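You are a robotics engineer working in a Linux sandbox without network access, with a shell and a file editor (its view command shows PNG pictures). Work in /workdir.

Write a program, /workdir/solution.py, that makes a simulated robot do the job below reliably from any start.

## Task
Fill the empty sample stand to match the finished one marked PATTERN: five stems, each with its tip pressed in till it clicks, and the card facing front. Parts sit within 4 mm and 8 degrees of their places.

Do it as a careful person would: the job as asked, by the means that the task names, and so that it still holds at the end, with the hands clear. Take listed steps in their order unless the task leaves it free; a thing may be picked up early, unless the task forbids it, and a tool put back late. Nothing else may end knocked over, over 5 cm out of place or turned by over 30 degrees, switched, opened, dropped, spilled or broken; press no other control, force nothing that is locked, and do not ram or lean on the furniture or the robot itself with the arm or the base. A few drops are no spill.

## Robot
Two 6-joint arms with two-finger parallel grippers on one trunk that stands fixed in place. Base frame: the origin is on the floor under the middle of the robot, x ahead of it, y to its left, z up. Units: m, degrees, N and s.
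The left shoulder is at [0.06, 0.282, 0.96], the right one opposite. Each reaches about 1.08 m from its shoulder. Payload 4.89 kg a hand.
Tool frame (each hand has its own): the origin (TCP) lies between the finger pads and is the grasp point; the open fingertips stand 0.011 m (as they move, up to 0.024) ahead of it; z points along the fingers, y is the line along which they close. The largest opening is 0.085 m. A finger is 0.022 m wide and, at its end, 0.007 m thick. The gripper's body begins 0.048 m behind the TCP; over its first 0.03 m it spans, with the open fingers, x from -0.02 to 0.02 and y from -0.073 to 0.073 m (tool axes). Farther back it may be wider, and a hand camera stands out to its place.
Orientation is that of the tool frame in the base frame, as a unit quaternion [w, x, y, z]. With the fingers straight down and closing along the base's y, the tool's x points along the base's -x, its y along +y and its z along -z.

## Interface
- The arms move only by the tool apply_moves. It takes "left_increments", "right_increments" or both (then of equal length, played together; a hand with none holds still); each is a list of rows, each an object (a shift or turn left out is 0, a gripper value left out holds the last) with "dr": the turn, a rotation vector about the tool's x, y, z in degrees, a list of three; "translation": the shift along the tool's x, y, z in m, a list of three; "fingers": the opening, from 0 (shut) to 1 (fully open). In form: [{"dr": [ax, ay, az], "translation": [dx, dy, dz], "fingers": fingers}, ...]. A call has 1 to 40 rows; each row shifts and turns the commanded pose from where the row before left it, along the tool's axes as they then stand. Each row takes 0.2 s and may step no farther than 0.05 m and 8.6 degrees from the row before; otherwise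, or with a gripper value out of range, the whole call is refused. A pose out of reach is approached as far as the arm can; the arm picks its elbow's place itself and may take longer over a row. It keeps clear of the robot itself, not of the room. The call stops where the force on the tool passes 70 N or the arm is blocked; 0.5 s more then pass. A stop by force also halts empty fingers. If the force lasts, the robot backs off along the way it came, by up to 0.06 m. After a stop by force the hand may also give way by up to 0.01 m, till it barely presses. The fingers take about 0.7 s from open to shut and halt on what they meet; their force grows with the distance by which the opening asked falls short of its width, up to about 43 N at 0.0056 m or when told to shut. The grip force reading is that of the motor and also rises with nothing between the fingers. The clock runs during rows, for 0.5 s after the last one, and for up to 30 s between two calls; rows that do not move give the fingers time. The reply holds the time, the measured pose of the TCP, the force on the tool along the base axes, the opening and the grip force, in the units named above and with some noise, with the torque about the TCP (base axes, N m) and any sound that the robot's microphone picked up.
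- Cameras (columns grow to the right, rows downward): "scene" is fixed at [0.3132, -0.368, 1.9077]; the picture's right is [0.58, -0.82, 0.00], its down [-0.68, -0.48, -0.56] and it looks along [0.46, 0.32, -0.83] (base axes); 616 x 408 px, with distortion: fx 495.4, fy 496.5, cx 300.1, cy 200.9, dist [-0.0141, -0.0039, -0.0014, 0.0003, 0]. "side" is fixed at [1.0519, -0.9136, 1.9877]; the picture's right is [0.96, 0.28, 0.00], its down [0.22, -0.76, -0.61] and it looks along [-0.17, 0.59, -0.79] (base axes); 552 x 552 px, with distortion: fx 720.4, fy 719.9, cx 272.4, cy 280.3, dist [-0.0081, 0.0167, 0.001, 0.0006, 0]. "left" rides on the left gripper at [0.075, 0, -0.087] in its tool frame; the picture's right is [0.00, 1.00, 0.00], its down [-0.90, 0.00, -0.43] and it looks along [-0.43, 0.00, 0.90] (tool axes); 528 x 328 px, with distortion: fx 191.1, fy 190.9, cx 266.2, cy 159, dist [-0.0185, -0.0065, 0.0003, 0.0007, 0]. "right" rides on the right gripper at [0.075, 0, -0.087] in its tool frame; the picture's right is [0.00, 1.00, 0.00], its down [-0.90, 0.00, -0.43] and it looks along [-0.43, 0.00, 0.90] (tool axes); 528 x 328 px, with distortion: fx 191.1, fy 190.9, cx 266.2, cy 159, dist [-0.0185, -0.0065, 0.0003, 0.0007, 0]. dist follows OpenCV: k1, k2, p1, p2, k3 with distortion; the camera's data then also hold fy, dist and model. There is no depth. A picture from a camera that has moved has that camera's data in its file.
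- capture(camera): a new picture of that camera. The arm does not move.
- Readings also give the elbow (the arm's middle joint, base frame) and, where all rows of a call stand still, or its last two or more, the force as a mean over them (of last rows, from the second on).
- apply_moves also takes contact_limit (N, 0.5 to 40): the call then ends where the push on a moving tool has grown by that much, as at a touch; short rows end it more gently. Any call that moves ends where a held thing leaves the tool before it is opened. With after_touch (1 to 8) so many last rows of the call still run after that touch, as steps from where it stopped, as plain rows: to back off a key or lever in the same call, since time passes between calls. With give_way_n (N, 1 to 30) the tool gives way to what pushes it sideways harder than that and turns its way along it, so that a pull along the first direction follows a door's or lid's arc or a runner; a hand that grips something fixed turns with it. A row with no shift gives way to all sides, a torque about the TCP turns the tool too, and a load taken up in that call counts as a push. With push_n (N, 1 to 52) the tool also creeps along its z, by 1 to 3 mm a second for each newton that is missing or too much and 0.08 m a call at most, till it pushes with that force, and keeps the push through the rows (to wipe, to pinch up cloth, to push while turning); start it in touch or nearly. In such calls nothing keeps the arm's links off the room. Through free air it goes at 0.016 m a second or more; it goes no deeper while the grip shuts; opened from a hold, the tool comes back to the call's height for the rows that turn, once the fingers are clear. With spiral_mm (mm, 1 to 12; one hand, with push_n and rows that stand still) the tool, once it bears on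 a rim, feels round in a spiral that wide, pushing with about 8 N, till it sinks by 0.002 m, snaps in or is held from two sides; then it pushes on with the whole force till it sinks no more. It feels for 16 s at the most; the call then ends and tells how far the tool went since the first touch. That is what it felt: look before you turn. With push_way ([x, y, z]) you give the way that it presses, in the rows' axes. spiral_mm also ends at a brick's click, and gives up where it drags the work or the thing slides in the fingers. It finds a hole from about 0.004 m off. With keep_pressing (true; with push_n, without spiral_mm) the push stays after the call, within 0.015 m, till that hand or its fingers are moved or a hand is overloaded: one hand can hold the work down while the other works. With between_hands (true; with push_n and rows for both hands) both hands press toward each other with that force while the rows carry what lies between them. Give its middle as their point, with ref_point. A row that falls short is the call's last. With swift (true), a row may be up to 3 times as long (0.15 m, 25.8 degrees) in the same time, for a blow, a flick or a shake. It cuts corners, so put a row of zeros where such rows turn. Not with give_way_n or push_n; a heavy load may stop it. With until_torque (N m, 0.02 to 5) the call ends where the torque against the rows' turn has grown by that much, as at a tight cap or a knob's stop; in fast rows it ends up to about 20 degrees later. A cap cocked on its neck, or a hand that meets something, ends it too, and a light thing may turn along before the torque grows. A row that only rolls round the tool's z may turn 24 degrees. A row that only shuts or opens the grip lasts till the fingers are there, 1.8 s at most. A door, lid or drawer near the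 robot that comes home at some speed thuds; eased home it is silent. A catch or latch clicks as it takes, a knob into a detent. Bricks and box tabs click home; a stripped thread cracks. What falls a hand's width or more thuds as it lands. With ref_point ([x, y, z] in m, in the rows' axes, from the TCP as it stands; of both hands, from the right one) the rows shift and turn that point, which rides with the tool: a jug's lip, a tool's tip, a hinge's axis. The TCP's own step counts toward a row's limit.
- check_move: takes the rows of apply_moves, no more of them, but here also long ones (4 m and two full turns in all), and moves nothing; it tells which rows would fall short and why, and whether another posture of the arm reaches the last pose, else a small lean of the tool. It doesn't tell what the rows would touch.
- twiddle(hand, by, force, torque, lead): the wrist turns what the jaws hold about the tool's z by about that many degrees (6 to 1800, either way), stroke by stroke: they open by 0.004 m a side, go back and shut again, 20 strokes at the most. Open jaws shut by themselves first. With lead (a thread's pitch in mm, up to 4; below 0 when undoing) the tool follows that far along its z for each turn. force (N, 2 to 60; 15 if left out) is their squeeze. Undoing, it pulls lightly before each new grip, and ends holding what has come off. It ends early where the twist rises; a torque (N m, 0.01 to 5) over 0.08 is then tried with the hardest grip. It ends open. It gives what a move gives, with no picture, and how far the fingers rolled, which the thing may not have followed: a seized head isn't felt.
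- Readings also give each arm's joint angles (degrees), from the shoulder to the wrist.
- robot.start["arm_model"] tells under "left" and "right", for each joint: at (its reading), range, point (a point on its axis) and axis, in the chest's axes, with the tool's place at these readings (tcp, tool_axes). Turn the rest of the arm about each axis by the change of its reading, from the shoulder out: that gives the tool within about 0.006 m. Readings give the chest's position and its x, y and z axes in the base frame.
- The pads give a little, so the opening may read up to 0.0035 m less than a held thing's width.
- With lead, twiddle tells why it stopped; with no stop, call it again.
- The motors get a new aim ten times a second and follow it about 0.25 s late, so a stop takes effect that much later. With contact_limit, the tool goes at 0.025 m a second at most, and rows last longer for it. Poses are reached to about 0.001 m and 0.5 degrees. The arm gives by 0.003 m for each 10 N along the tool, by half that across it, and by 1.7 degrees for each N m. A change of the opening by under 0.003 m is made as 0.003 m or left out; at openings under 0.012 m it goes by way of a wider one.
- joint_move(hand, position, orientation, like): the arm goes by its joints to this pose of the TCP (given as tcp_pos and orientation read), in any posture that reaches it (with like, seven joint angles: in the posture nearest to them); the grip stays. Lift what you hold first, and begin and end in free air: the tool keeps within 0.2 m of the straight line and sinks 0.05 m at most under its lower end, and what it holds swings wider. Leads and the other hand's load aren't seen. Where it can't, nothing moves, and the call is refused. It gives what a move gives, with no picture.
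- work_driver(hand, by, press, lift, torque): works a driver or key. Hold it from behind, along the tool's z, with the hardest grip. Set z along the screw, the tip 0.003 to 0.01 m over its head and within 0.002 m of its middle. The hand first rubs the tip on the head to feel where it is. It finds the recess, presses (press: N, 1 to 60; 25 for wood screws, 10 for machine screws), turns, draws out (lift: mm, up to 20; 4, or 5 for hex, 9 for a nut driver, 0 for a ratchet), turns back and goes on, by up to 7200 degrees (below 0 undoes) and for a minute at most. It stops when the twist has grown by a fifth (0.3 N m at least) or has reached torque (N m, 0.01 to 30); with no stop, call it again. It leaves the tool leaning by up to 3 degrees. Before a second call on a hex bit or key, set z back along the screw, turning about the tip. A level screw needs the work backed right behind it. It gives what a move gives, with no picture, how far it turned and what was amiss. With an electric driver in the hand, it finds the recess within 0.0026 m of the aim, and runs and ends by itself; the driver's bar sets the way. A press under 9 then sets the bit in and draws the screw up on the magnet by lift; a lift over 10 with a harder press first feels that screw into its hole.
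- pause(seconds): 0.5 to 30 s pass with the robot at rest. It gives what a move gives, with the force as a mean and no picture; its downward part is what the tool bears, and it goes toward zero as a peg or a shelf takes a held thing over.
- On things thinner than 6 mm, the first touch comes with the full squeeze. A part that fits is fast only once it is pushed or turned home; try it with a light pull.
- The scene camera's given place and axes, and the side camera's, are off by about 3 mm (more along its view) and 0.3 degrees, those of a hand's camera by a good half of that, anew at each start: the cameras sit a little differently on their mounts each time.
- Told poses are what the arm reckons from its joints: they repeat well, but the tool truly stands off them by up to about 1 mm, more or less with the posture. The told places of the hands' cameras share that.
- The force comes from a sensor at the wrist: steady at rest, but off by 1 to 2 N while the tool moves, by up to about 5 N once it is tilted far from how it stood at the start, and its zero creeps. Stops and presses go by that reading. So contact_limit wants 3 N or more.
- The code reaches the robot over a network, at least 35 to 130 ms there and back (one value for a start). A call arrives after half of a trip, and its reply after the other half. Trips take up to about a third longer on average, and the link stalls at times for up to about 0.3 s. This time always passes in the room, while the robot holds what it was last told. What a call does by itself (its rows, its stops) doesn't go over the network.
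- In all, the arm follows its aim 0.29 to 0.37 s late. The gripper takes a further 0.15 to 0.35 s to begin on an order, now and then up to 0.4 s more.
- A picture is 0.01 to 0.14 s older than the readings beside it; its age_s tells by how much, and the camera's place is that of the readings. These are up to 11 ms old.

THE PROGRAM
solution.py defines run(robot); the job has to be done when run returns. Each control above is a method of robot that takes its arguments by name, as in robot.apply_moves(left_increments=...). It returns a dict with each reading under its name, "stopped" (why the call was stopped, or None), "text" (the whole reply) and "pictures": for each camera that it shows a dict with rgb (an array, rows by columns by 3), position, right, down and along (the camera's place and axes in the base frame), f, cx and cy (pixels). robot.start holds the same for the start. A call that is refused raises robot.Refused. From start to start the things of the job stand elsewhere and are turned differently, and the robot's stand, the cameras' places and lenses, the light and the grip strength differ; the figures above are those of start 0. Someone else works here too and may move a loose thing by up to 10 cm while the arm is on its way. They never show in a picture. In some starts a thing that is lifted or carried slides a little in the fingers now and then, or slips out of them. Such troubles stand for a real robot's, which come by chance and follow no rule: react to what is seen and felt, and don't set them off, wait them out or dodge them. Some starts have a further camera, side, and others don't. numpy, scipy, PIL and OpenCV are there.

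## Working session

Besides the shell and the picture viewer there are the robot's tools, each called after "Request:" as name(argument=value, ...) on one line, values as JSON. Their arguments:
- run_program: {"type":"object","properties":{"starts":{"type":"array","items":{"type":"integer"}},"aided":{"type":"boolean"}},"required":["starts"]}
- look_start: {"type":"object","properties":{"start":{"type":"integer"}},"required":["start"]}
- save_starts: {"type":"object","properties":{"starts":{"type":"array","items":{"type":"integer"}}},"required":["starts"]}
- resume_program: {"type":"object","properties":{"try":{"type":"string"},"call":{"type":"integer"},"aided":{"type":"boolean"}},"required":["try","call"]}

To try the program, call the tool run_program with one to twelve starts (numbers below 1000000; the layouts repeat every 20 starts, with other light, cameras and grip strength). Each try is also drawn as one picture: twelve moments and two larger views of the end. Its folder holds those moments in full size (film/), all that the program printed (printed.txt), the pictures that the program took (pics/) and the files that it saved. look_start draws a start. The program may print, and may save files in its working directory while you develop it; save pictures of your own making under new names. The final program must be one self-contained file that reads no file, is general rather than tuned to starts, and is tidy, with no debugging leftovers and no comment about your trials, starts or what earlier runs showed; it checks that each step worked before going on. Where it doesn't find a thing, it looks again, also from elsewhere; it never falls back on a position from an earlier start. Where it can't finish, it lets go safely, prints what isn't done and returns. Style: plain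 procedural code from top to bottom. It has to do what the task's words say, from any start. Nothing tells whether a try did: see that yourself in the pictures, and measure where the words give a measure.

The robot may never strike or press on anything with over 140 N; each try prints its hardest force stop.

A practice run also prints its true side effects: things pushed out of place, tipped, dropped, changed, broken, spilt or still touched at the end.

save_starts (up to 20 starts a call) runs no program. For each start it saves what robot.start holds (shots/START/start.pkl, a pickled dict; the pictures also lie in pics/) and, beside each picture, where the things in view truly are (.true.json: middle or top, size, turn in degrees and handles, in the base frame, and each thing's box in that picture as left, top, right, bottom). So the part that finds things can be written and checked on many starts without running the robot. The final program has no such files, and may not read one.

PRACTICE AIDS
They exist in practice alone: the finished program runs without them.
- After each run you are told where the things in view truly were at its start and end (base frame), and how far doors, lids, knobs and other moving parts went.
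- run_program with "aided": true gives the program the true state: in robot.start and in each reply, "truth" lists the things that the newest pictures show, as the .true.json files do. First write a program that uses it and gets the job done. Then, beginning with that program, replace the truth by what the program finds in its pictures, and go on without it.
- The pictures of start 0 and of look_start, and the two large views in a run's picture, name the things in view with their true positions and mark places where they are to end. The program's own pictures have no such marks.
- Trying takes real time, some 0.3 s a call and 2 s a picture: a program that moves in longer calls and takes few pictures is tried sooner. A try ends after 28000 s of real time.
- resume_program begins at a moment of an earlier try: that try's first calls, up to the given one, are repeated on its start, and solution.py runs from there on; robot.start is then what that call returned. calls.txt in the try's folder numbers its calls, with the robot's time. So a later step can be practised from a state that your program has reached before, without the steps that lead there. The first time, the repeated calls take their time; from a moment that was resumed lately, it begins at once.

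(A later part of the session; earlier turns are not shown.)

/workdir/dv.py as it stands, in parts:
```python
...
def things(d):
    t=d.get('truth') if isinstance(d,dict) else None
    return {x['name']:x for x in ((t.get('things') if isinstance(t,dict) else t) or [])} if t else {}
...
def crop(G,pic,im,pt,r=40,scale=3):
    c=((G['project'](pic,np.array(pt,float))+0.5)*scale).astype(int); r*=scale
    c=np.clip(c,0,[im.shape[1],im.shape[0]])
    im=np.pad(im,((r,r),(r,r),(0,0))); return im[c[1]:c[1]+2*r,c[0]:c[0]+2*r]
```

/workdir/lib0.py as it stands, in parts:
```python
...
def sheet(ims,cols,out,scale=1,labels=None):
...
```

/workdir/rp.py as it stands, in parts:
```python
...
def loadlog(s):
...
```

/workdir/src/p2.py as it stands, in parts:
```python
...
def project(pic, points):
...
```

```bash
cd /workdir; cat pk.py rp.py ev.py nt.sh; ls runs/026 runs/026/* | head -40; python3 pk.py 130:31:mas 130:33:lip 138:35:mas 124:35:mas 128:37:lip 137:37:sil 137:437:sil 133:304:ste 149:243:green 149:359:flo
```

```text
# crops of captures round a thing's true place: pk.py start:call:name ...
from pv import *
ims=[];tags=[];C={}
for a in sys.argv[1:]:
    s,i,n=a.split(':'); i=int(i); L=C.setdefault(s,None) or loadlog(s); C[s]=L
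    T={}
    for j in range(i+1): T.update(things(L[j][2]))
    n=next(k for k in [*RODS,'card'] if k.startswith(n)); t=T.get(TN.get(n,n)) or next(things(r)[TN.get(n,n)] for _,_,r in L[i:] if TN.get(n,n) in things(r))
    raw=list(L[i][2]['pictures'].values())[0]; p=SimpleNamespace(raw=raw,eye=np.array(raw['position']),axes=np.array([raw['right'],raw['down'],raw['along']]))
    im=cv2.resize(raw['rgb'],None,fx=3,fy=3,interpolation=cv2.INTER_CUBIC); im=np.uint8(255*(im/255)**0.8)
    ims.append(crop(globals(),p,im,t['centre'],52,3)[::-1,::-1]); tags.append('%s:%d'%(s,i))
sheet(ims,4,'v/a.png',1,tags)
"""replay a logged run offline"""
from dv import *
import os,sys
np.set_printoptions(precision=3,suppress=True,linewidth=200)
def folder(s):
    return s if isinstance(s,str) and '_' in s and os.path.isdir(s) else os.path.dirname(sorted(glob.glob(f'runs/*_start{s}/notes.txt'))[-1])
def loadlog(s):
    d=folder(s); L=pickle.load(open(d+'/log.pkl','rb'))
    fs=[f for f in sorted(glob.glob(d+'/pics/*.png'),key=lambda f:int(os.path.basename(f).split('_')[0])) if not os.path.basename(f).startswith('000_')]
    i=0
    for n,k,r in L:
        if not isinstance(r,dict): continue
        for c,p in r['pictures'].items():
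            if n=='start': f=d+f'/pics/000_{c}.png'
            else: f=fs[i]; i+=1; assert c in f,(f,c)
            p['rgb']=cv2.imread(f)[...,::-1].copy(); p['file']=f
    return L
class Stop(BaseException): pass
class Fake:
    replay=1
    class Refused(Exception): pass
    def __init__(s,L,upto=1e9): s.L=L; s.i=0; s.start=L[0][2]; s.upto=upto
    def __getattr__(s,n):
        def f(**k):
            s.i+=1
            if s.i>=min(len(s.L),s.upto) or s.L[s.i][0]!=n or set(s.L[s.i][1])!=set(k): print('replay stops at',s.i); raise Stop
            if isinstance(s.L[s.i][2],str): raise s.Refused(s.L[s.i][2])
            return s.L[s.i][2]
        return f
def replay(s,upto=1e9,code=None,patch=None):
    G={}; exec(compile(code or open(folder(s)+'/solution.py').read(),'sol','exec'),G); G['LIMIT']=1e9; S=G['SKETCH']
    def dr(tag,pics,model,at):
        for p in pics:
            im=draw(G,p,model(p),scale=4); big=cv2.resize(p.mask,None,fx=4,fy=4,interpolation=cv2.INTER_NEAREST)
            im[...,2]=np.where(big>0.5,im[...,2],np.maximum(im[...,2],70))
            S.append((len(G['REC'].log)-1,tag,crop(G,p,im,at+0.008*G['UP'],40,4)))
    G['draw']=dr
    if patch: patch(G)
    try: G['run'](Fake(loadlog(s),upto))
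    except Stop: pass
    return G
def show(G,sel=lambda i,t:True,cols=4,n=16):
    S=[x for x in G['SKETCH'] if sel(x[0],x[1])][:n]
    sheet([x[2][::-1,::-1] for x in S],cols,'v/a.png',1,['%d %s'%x[:2] for x in S])
# events of a run: jumps of things that the hands did not hold, setbacks
from rp import *
NAMES={v:k for k,v in TN.items()}
for d in sorted(glob.glob(f'runs/{sys.argv[1]}_start*')):
    if len(sys.argv)>2 and d.split('start')[1] not in sys.argv[2:]: continue
    L=pickle.load(open(d+'/log.pkl','rb')); N=open(d+'/notes.txt').read().split('\n'); T={}; out=[]; tcp={}
    for i,(n,k,r) in enumerate(L):
        if not isinstance(r,dict): continue
        prev=dict(tcp)
        for h in('left','right'):
            if h+'_tcp_pos' in r: tcp[h]=(np.array(r[h+'_tcp_pos']),r[h+'_opening'])
        for a,t in things(r).items():
            if not(a in NAMES or a in('mascara brush','silicone tip','steel ball tip','lip brush','tip board','stem board')): continue
            c=np.array(t['centre']); held=any(np.linalg.norm(c-p)<0.065 and 0.001<o<0.013 for p,o in tcp.values())
            if a in T and not held and np.linalg.norm(c-T[a][0])>0.006 and not(T[a][1] and t['tilt']<8 and c[2]>0.775):
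                out.append((i,'%s %s %s->%s tilt %d'%('fell' if T[a][1] else 'JUMP',NAMES.get(a,a),T[a][0],c,t['tilt'])))
            T[a]=(c,held)
    out+=[(int(l.split()[0]),l.split(None,1)[1][:80]) for l in N if 'SETBACK' in l or 'END' in l]
    print(d[-3:]); [print('  ',*o) for o in sorted(out)]
# nt.sh start [from] [to]: notes with press lines folded
d=$(dirname $(ls runs/*_start$1/notes.txt | tail -1))
awk -v a=${2:-0} -v b=${3:-9999} '$1>=a && $1<=b { if ($2=="press") {printf "%s/%s%s ", $3,$4,($5=="True"?"!":""); p=1} else { if(p) print ""; p=0; print substr($0,1,190)} }' $d/notes.txtls: cannot access 'runs/026': No such file or directory
ls: cannot access 'runs/026/*': No such file or directory
```

View /workdir/v/a.png

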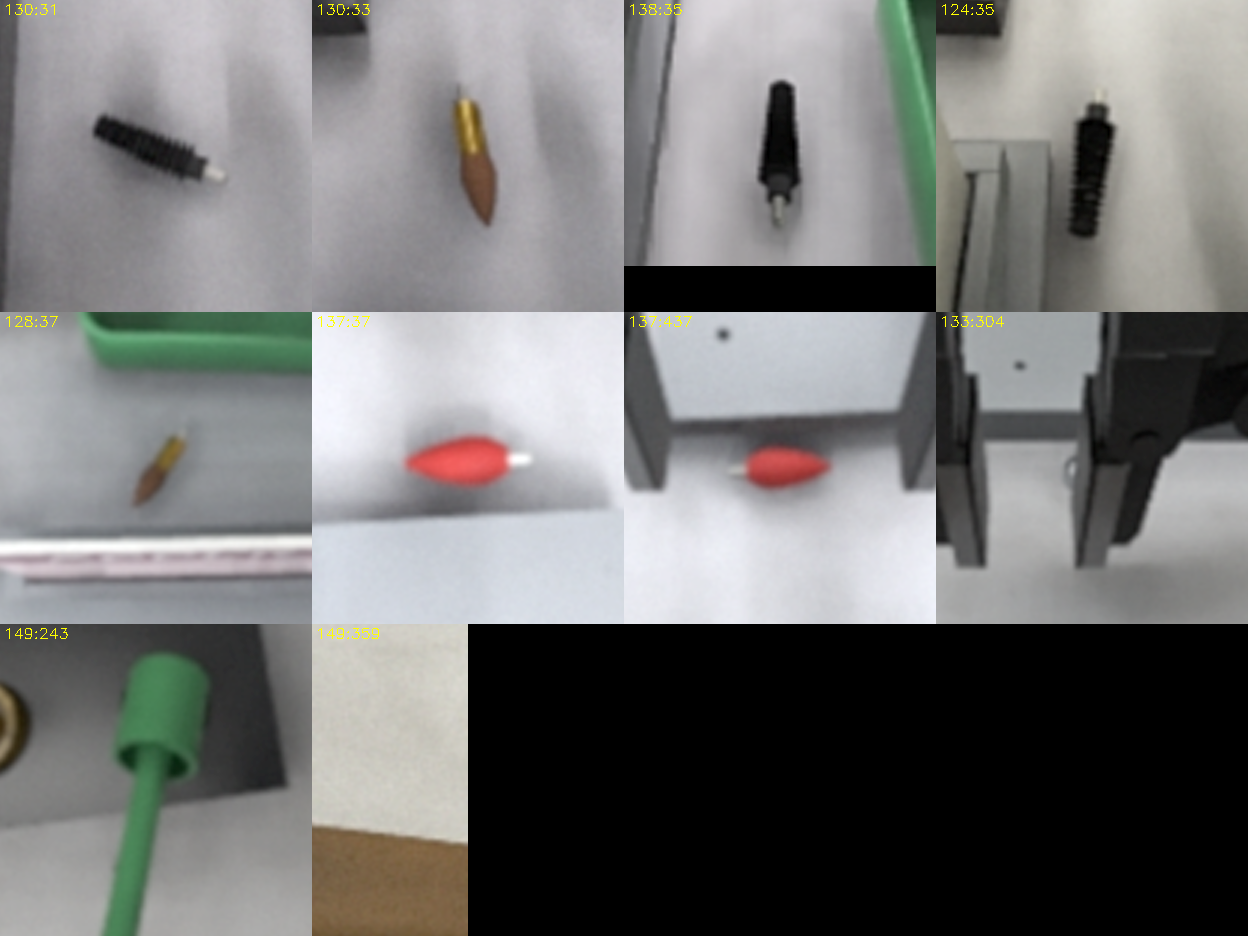

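```bash
cd /workdir; cat dv.py pv.py; python3 ev.py 026
```

```text
import pickle,numpy as np,cv2,glob
from lib0 import sheet
import lib0
def sv(s):
    d=pickle.load(open(glob.glob(f'runs/*_start{s}/survey.pkl')[-1],'rb')); return d
def tru(s):
    st,th=lib0.load(s%20); 
    for f in glob.glob(f'runs/*_start{100+s%20}/survey.pkl'):
        d=pickle.load(open(f,'rb'))
        for t in [d['start']['truth']]+[p[4] for p in d['pics']]:
            for x in (t.get('things') if isinstance(t,dict) else t) or []: th.setdefault(x['name'],x)
    return th
def src(*n): return ''.join(open(f'/workdir/src/{i}.py').read() for i in n)
def mkcell(G,d,cal=True):
    from types import SimpleNamespace
    cell=SimpleNamespace(area=(0.70,0.77,-0.45,0.45),spots={},card_in='tip board',reading=d['start'],mounts={},lens_shift={h:np.zeros(3) for h in G['SIDE']},white={h:np.float32([200]*3) for h in G['SIDE']})
    for h in G['SIDE']:
        pose=G['measured'](cell,h); raw=d['startpics'][h]
        cell.mounts[h]=G['local'](pose,raw['position']),np.array([raw['right'],raw['down'],raw['along']])@pose[1]
    pics=[]
    for k,(tag,h,raw,r,t) in enumerate(d['pics']):
        if k==4:
            for hh in G['SIDE']: G['calibrate'](cell,hh,[p for p in pics if p.hand==hh])
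            for n in G['LOOKS']: cell.spots[n],sc=G['best_spot'](pics,G['LOOKS'][n],cell.spots.values(),(0.74,0),0.55)
            back=max(cell.spots['tip board'][0]+0.04,cell.spots['pattern'][0]+0.005)
            cell.area=(back-0.21,back+0.07,cell.spots['tip board'][1]-0.25,cell.spots['pattern'][1]+0.2)
        cell.reading=r; p=G['picture'](cell,h,raw); p.tag=tag; pics.append(p)
    return cell,pics

def logs(s,run='*'):
    return pickle.load(open(sorted(glob.glob(f'runs/{run}_start{s}/log.pkl'))[-1],'rb'))
def things(d):
    t=d.get('truth') if isinstance(d,dict) else None
    return {x['name']:x for x in ((t.get('things') if isinstance(t,dict) else t) or [])} if t else {}
def survey_data(G,s):
    """cell, near pics, survey pics, truth"""
    if s<110:
        cell,p=mkcell(G,sv(s)); return cell,p[:4],p[4:],tru(s)
    L=logs(s,'015'); st=L[0][2]; r=st; T={}; P=[]
    for n,k,d in L:
        for a,b in things(d).items(): T.setdefault(a,b)
        if n=='capture': P.append(('near' if len(P)<4 else 'far',k['camera'],d['pictures'][k['camera']],r,None))
        else: r=d
    cell,p=mkcell(G,{'start':st,'startpics':st['pictures'],'pics':P}); return cell,p[:4],p[4:],T
TN={'pink stem':'pink sample stem','white stem':'white sample stem','blue stem':'blue sample stem','gold stem':'gold sample stem','green stem':'green sample stem','flocked tip':'large flocked tip','pattern':'pattern stand','stand':'empty sample stand','card':'header card'}
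def draw(G,pic,bodies,im=None,col=(0,255,0),scale=3):
    if im is None: im=cv2.resize(pic.raw['rgb'],None,fx=scale,fy=scale,interpolation=cv2.INTER_CUBIC)
    for b in bodies:
        if ((b-pic.eye)@pic.axes[2]).min()<0.005: continue
        q=(G['project'](pic,b)+0.5)*scale-0.5
        cv2.polylines(im,[cv2.convexHull(np.round(q*16).astype(np.int32))],True,col,1,cv2.LINE_AA,4)
    return im
def crop(G,pic,im,pt,r=40,scale=3):
    c=((G['project'](pic,np.array(pt,float))+0.5)*scale).astype(int); r*=scale
    c=np.clip(c,0,[im.shape[1],im.shape[0]])
    im=np.pad(im,((r,r),(r,r),(0,0))); return im[c[1]:c[1]+2*r,c[0]:c[0]+2*r]
from rp import *
exec(src('p1','p2','p3','p4','p5'))
def note(*a): pass
draw_=globals()['draw']
def draw(*a): pass
def loadparts(pat):
    D=[x for f in sorted(glob.glob(f'v/part_{pat}.pkl')) for x in pickle.load(open(f,'rb'))]
    for x in D:
        p=x['pic']; p.image=p.image.astype(np.float32); p.mask=p.mask.astype(np.float32); x['cell']=SimpleNamespace(**x['cell'],held=None)
    return D
def tr(x,n): return x['T'].get(TN.get(n,n))
def ptile(p,bodies,at,r=30):
    im=cv2.resize(p.raw['rgb'],None,fx=4,fy=4,interpolation=cv2.INTER_CUBIC)
    im=draw_(globals(),p,bodies,im,scale=4)
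    return crop(globals(),p,im,at,r,4)[::-1,::-1]
121
   373 SETBACK the mascara brush is no longer where it was
   459 END real 534.3 cpu 42.4 sim 862.3
124
   40 JUMP mascara brush [ 0.931 -0.12   0.754]->[ 0.985 -0.112  0.754] tilt 94
   44 JUMP mascara brush [ 0.985 -0.112  0.754]->[ 1.003 -0.109  0.754] tilt 94
   79 SETBACK the white stem slipped out of the fingers
   133 SETBACK the blue stem slipped out of the fingers
   133 fell blue stem [0.861 0.028 0.842]->[0.879 0.028 0.782] tilt 68
   385 SETBACK the flocked tip would not go in
   390 fell flocked tip [ 0.755 -0.043  0.761]->[ 0.761 -0.039  0.755] tilt 91
   551 END real 562.4 cpu 39.1 sim 1003.4
   551 SETBACK the flocked tip would not go in
128
   487 SETBACK the steel ball tip would not go in
   489 SETBACK the steel ball tip slipped out of the fingers
   489 fell steel ball tip [ 0.846 -0.034  0.879]->[ 0.76  -0.062  0.754] tilt 79
   569 SETBACK the steel ball tip slipped out of the fingers
   569 fell steel ball tip [ 0.76  -0.063  0.78 ]->[ 0.721 -0.038  0.754] tilt 79
   594 END real 677.2 cpu 57.9 sim 1123.0
   594 SETBACK the lip brush is no longer where it was
130
   249 SETBACK the lip brush is no longer where it was
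   378 SETBACK the mascara brush is no longer where it was
   623 END real 711.2 cpu 89.8 sim 1287.4
133
   218 SETBACK the flocked tip slipped out of the fingers
   218 fell flocked tip [ 0.731 -0.423  0.775]->[ 0.68  -0.41   0.755] tilt 86
   284 SETBACK the steel ball tip slipped out of the fingers
   284 fell steel ball tip [ 0.731 -0.38   0.796]->[ 0.698 -0.319  0.754] tilt 80
   312 SETBACK the fingers missed the steel ball tip
   454 END real 552.7 cpu 50.5 sim 903.6
137
   442 JUMP silicone tip [ 0.799 -0.361  0.756]->[ 0.789 -0.354  0.756] tilt 103
   443 SETBACK the fingers missed the silicone tip
   470 JUMP silicone tip [ 0.789 -0.354  0.756]->[ 0.78  -0.343  0.756] tilt 88
   470 JUMP tip board [ 0.813 -0.234  0.765]->[ 0.815 -0.223  0.765] tilt 0
   471 SETBACK the fingers missed the silicone tip
   554 SETBACK the silicone tip is no longer where it was
   575 END real 666.8 cpu 80.0 sim 1178.3
138
   432 END real 524.0 cpu 49.5 sim 843.9
139
   30 JUMP mascara brush [ 0.662 -0.251  0.754]->[ 0.672 -0.309  0.754] tilt 94
   482 JUMP lip brush [ 0.845 -0.238  0.754]->[ 0.845 -0.238  0.762] tilt 88
   483 JUMP lip brush [ 0.845 -0.238  0.762]->[ 0.844 -0.238  0.776] tilt 88
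   484 JUMP lip brush [ 0.844 -0.238  0.776]->[ 0.657 -0.174  0.791] tilt 88
   485 JUMP lip brush [ 0.657 -0.174  0.791]->[ 0.658 -0.174  0.754] tilt 88
   488 JUMP lip brush [ 0.658 -0.174  0.755]->[ 0.658 -0.174  0.775] tilt 88
   489 JUMP lip brush [ 0.658 -0.174  0.775]->[ 0.693 -0.062  0.754] tilt 87
   490 SETBACK the lip brush is no longer where it was
   587 END real 663.6 cpu 55.4 sim 1144.2
143
   309 fell lip brush [ 0.654 -0.06   0.788]->[ 0.672 -0.051  0.754] tilt 87
   312 JUMP lip brush [ 0.672 -0.051  0.754]->[ 0.657 -0.103  0.754] tilt 87
   313 SETBACK the lip brush is no longer where it was
   415 END real 505.6 cpu 39.5 sim 789.2
149
   222 SETBACK the green stem slipped out of the fingers
   222 fell green stem [ 0.757 -0.092  0.803]->[ 0.74  -0.091  0.782] tilt 63
   245 SETBACK the green stem is no longer where it was
   365 SETBACK the fingers missed the flocked tip
   508 END real 594.5 cpu 59.8 sim 978.3
   508 SETBACK something is in the way of the green stem
```

```bash
cd /workdir; ls runs/026_start124 runs/026_start124/film; sh nt.sh 124 0 60; cat grab2.py
```

```text
runs/026_start124:
calls.txt
film
film.png
log.pkl
notes.txt
pics
printed.txt
solution.py

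runs/026_start124/film:
00_0s.png
01_41s.png
02_83s.png
03_121s.png
04_177s.png
05_255s.png
06_319s.png
07_443s.png
08_617s.png
09_763s.png
10_894s.png
11_1003s.png
11 first pattern [0.916 0.312 -3.0] 1.7
11 first stand [0.864 0.024 -3.0] 0.823
11 first tip board [0.868 -0.232 -3.0] 0.909
11 first stem board [0.768 0.296 0.000] 0.792
29 spot pattern [0.915 0.308 -3.6] 2.0 0.721
29 spot stand [0.875 0.028 -3.3] 0.738 0.946
29 spot tip board [0.865 -0.231 0.204] 0.884 0.650
29 spot stem board [0.772 0.296 -1.5] 0.985 0.700
29 pattern [[pink stem 0 0.414] [white stem 1 0.493] [blue stem 2 0.457] [gold stem 3 0.440] [green stem 4 0.483] [lip brush 4 0.614] [mascara brush 0 0.603] [silicone tip 1 0.761] [flocked 
29 standing [[pin 3 0.540] [whi 0 0.631] [blu 4 0.503] [gol 1 0.589] [gre 2 0.573] [lip 0 0.028] [mas 4 0.028] [sil 1 0.024] [flo 3 0.575] [ste 2 0.538]]
31 loose silicone tip 0.690 [0.836 -0.441 0.750] None [[lip brush 0.128] [mascara brush 0.049] [silicone tip 0.625]]
31 settle silicone tip [[1.1 0.786] [0.933 0.650]]
33 loose lip brush 0.582 [0.722 -0.122 0.750] None [[lip brush 0.716] [mascara brush 0.044]]
33 settle lip brush [[1.1 0.679] [0.933 0.383]]
35 loose mascara brush 0.360 [0.933 -0.128 0.750] None [[mascara brush 0.153]]
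38 loose mascara brush 0.256 [0.870 0.117 0.769] stand [[mascara brush 0.220]]
41 loose mascara brush 0.248 [0.864 -0.056 0.769] stand [[mascara brush 0.292]]
41 settle mascara brush [[0.187 0.290] [0.201 0.300]]
44 sight pink stem 0.623 [0.000 0.000 0.000]
47 pick pink stem left False 0.071
48 width 6.4
49 lift -0.800
54 goal pink stem 0.667 0.688 [-0.235 0.713 -0.616] [-0.001 0.074 0.061] [1.2 0.561 0.595]
57 held pink stem 1.7 0 0.704 [0.566 -0.319 0.183] [-0.538 -0.351 0.000]
60 held pink stem 1.6 0 0.687 [0.614 -0.286 0.109] [-0.371 -0.273 0.000]
# collect hover and close-look pictures with the truth
from rp import *
run=sys.argv[1]
for s in sys.argv[2:]:
    d=f'runs/{run}_start{s}'; data=[]
    def patch(G):
        sp=G['sight_part']; ld=G['look_down_on']
        def snap(cell): return dict(spots=dict(cell.spots),parts=dict(cell.parts),area=cell.area,card_in=cell.card_in)
        def f(cell,pic,name):
            data.append(dict(s=s,i=len(G['REC'].log)-1,kind='hover',name=name,pic=pic,cell=snap(cell),T=dict(G['REC'].truth))); return sp(cell,pic,name)
        def g(cell,point,*a):
            pic=ld(cell,point,*a)
            if pic and not a: data.append(dict(s=s,i=len(G['REC'].log)-1,kind='close',point=point,pic=pic,cell=snap(cell),T=dict(G['REC'].truth)))
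            return pic
        G['sight_part']=f; G['look_down_on']=g; G['draw']=lambda *a:None; G['sight_held']=G['sight_held']
    G=replay(d,patch=patch)
    for x in data: p=x['pic']; p.image=p.image.astype(np.float16); p.mask=p.mask.astype(np.uint8)
    pickle.dump(data,open(f'v/part_{run}_{s}.pkl','wb'))
```

View /workdir/runs/026_start124/film/11_1003s.png

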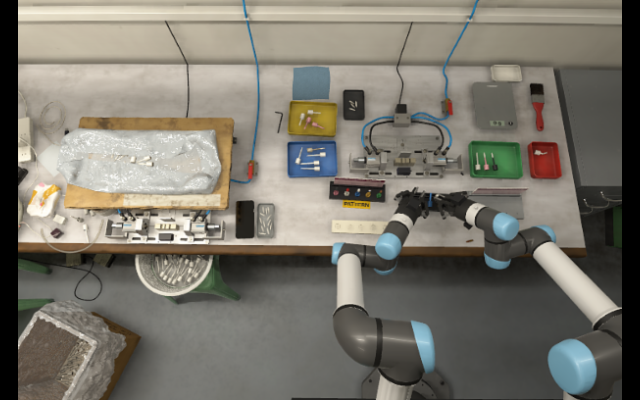

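```bash
cd /workdir; cat > t25.py <<'E'
from pv import *
L=loadlog('124'); out=[]
for i,(n,k,r) in enumerate(L):
    if n=='capture' and i>44:
        raw=list(r['pictures'].values())[0]; p=SimpleNamespace(raw=raw,eye=np.array(raw['position']),axes=np.array([raw['right'],raw['down'],raw['along']]))
        pt=np.array([1.003,-0.109,0.754]); q=project(p,pt)
        if 40<q[0]<490 and 20<q[1]<310 and (pt-p.eye)@p.axes[2]>0.05: out.append((np.linalg.norm(pt-p.eye),i,p,pt,'mascara brush' in things(r)))
out.sort(key=lambda x:x[0]); print([(round(o[0],2),o[1],o[4]) for o in out[:12]])
ims=[]
for d,i,p,pt,_ in [o for o in out if o[4]][:2]:
    im=cv2.resize(p.raw['rgb'],None,fx=3,fy=3,interpolation=cv2.INTER_CUBIC); ims.append(crop(globals(),p,im,pt,100,3)[::-1,::-1])
sheet(ims,2,'v/a.png',1,['a','b'])
E
python3 t25.py
```

```text
[(np.float64(0.25), 110, True), (np.float64(0.25), 113, True), (np.float64(0.25), 116, True), (np.float64(0.26), 132, True), (np.float64(0.27), 427, True), (np.float64(0.27), 491, True), (np.float64(0.27), 165, True), (np.float64(0.27), 168, True), (np.float64(0.27), 171, True), (np.float64(0.27), 264, True), (np.float64(0.27), 327, True), (np.float64(0.27), 488, True)]
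```

View /workdir/v/a.png

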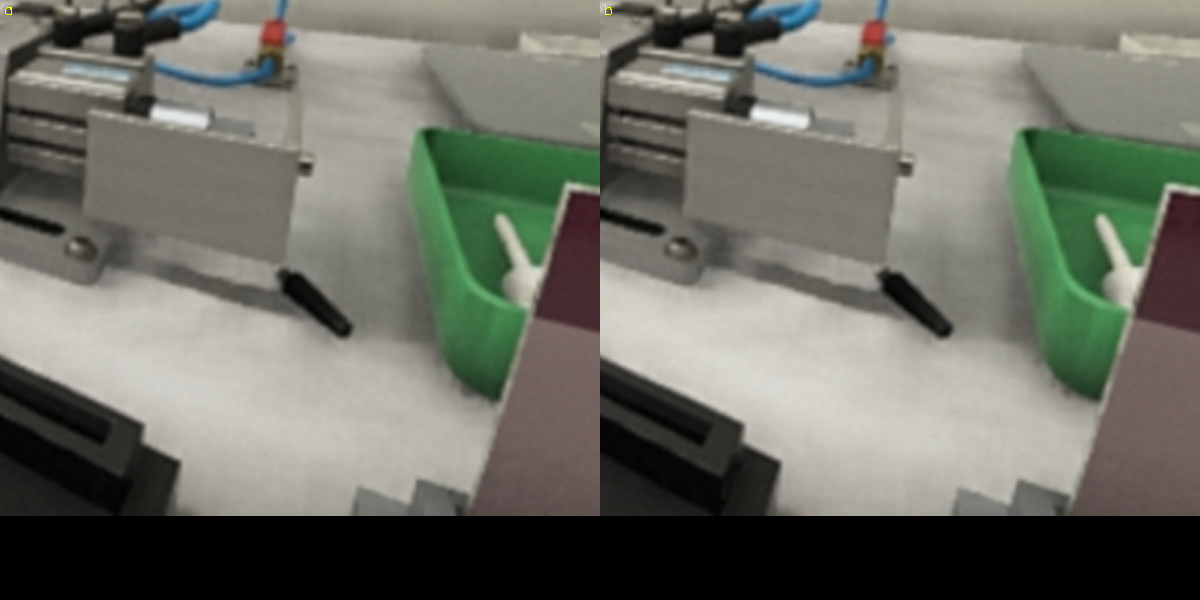

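```bash
cd /workdir; for s in 121 124 128 130 133 137 138 139 143 149; do echo $s; grep -h standing runs/026_start$s/notes.txt | tail -1 | sed 's/None/G/g' | cut -c1-200; done; grep -h standing runs/026_start124/notes.txt runs/026_start149/notes.txt| sed 's/None/G/g' | cut -c1-110;  cat runs/026_start*/notes.txt | awk '$2=="goal"{n=$3" "$4; if($3=="card")n="card"; k=0} $2=="peck"{k++; c[n" "k]++} END{for(x in c) print x,c[x]}' | sort | tr '\n' ';'
```

```text
121
458 standing [[pin G 0.517] [whi G 0.550] [blu G 0.579] [gol G 0.513] [gre G 0.493] [lip G 0.598] [mas G 0.315] [sil G 0.688] [flo G 0.706] [ste G 0.556]]
124
409 standing [[pin G 0.430] [whi G 0.452] [blu G 0.303] [gol G 0.461] [gre G 0.469] [lip G 0.026] [mas G 0.119] [sil G 0.708] [flo 0 0.122] [ste 2 0.582]]
128
587 standing [[pin G 0.533] [whi G 0.574] [blu G 0.589] [gol G 0.477] [gre G 0.479] [lip 1 0.025] [mas G 0.368] [sil G 0.728] [flo G 0.713] [ste 2 0.126]]
130
579 standing [[pin G 0.467] [whi G 0.491] [blu G 0.484] [gol G 0.382] [gre G 0.421] [lip G 0.601] [mas G 0.056] [sil G 0.784] [flo G 0.727] [ste G 0.411]]
133
453 standing [[pin G 0.463] [whi G 0.409] [blu G 0.446] [gol G 0.366] [gre G 0.372] [lip G 0.536] [mas G 0.529] [sil G 0.766] [flo G 0.749] [ste G 0.562]]
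137
572 standing [[pin G 0.466] [whi G 0.410] [blu G 0.524] [gol G 0.397] [gre G 0.434] [lip G 0.592] [mas G 0.487] [sil G 0.099] [flo G 0.731] [ste G 0.600]]
138
431 standing [[pin G 0.438] [whi G 0.522] [blu G 0.523] [gol G 0.430] [gre G 0.485] [lip G 0.580] [mas G 0.109] [sil G 0.713] [flo G 0.715] [ste G 0.413]]
139
586 standing [[pin G 0.465] [whi G 0.462] [blu G 0.555] [gol G 0.408] [gre G 0.489] [lip G 0.562] [mas G 0.324] [sil G 0.706] [flo G 0.705] [ste G 0.504]]
143
414 standing [[pin G 0.376] [whi G 0.362] [blu G 0.394] [gol G 0.316] [gre G 0.362] [lip G 0.562] [mas G 0.426] [sil G 0.684] [flo G 0.692] [ste G 0.545]]
149
504 standing [[pin G 0.486] [whi G 0.433] [blu G 0.504] [gol G 0.450] [gre G 0.168] [lip 1 0.032] [mas G 0.542] [sil G 0.740] [flo G 0.739] [ste G 0.504]]
29 standing [[pin 3 0.540] [whi 0 0.631] [blu 4 0.503] [gol 1 0.589] [gre 2 0.573] [lip 0 0.028] [mas 4 0.028]
97 standing [[pin G 0.439] [whi 0 0.676] [blu 4 0.552] [gol 1 0.551] [gre 2 0.528] [lip 1 0.024] [mas G 0.124]
152 standing [[pin G 0.446] [whi G 0.478] [blu G 0.304] [gol 1 0.560] [gre 2 0.515] [lip 0 0.027] [mas G 0.116
409 standing [[pin G 0.430] [whi G 0.452] [blu G 0.303] [gol G 0.461] [gre G 0.469] [lip G 0.026] [mas G 0.119
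29 standing [[pin 3 0.566] [whi 0 0.511] [blu 4 0.466] [gol 1 0.526] [gre 2 0.572] [lip 4 0.038] [mas 3 0.030]
241 standing [[pin G 0.484] [whi G 0.510] [blu G 0.543] [gol G 0.454] [gre G 0.200] [lip 4 0.040] [mas G 0.041
263 standing [[pin G 0.507] [whi G 0.494] [blu G 0.532] [gol G 0.489] [gre G 0.190] [lip 4 0.038] [mas G 0.050
383 standing [[pin G 0.479] [whi G 0.448] [blu G 0.493] [gol G 0.456] [gre G 0.199] [lip 4 0.037] [mas G 0.521
504 standing [[pin G 0.486] [whi G 0.433] [blu G 0.504] [gol G 0.450] [gre G 0.168] [lip 1 0.032] [mas G 0.542
blue stem 1 10;blue stem 2 3;blue stem 3 3;blue stem 4 1;blue stem 5 1;blue stem 6 1;card 1 8;card 2 3;card 3 3;card 4 2;card 5 1;card 6 1;flocked tip 1 13;flocked tip 2 4;flocked tip 3 4;flocked tip 4 4;flocked tip 5 4;flocked tip 6 4;gold stem 1 11;gold stem 2 4;gold stem 3 4;gold stem 4 3;gold stem 5 2;gold stem 6 2;green stem 1 10;green stem 2 3;green stem 3 3;green stem 4 2;green stem 5 1;green stem 6 1;lip brush 1 7;lip brush 2 2;lip brush 3 2;mascara brush 1 7;pink stem 1 10;pink stem 2 2;pink stem 3 1;silicone tip 1 9;steel ball 1 10;steel ball 2 2;steel ball 3 2;steel ball 4 2;steel ball 5 2;steel ball 6 2;white stem 1 13;white stem 2 5;white stem 3 5;white stem 4 4;white stem 5 3;white stem 6 3;
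```

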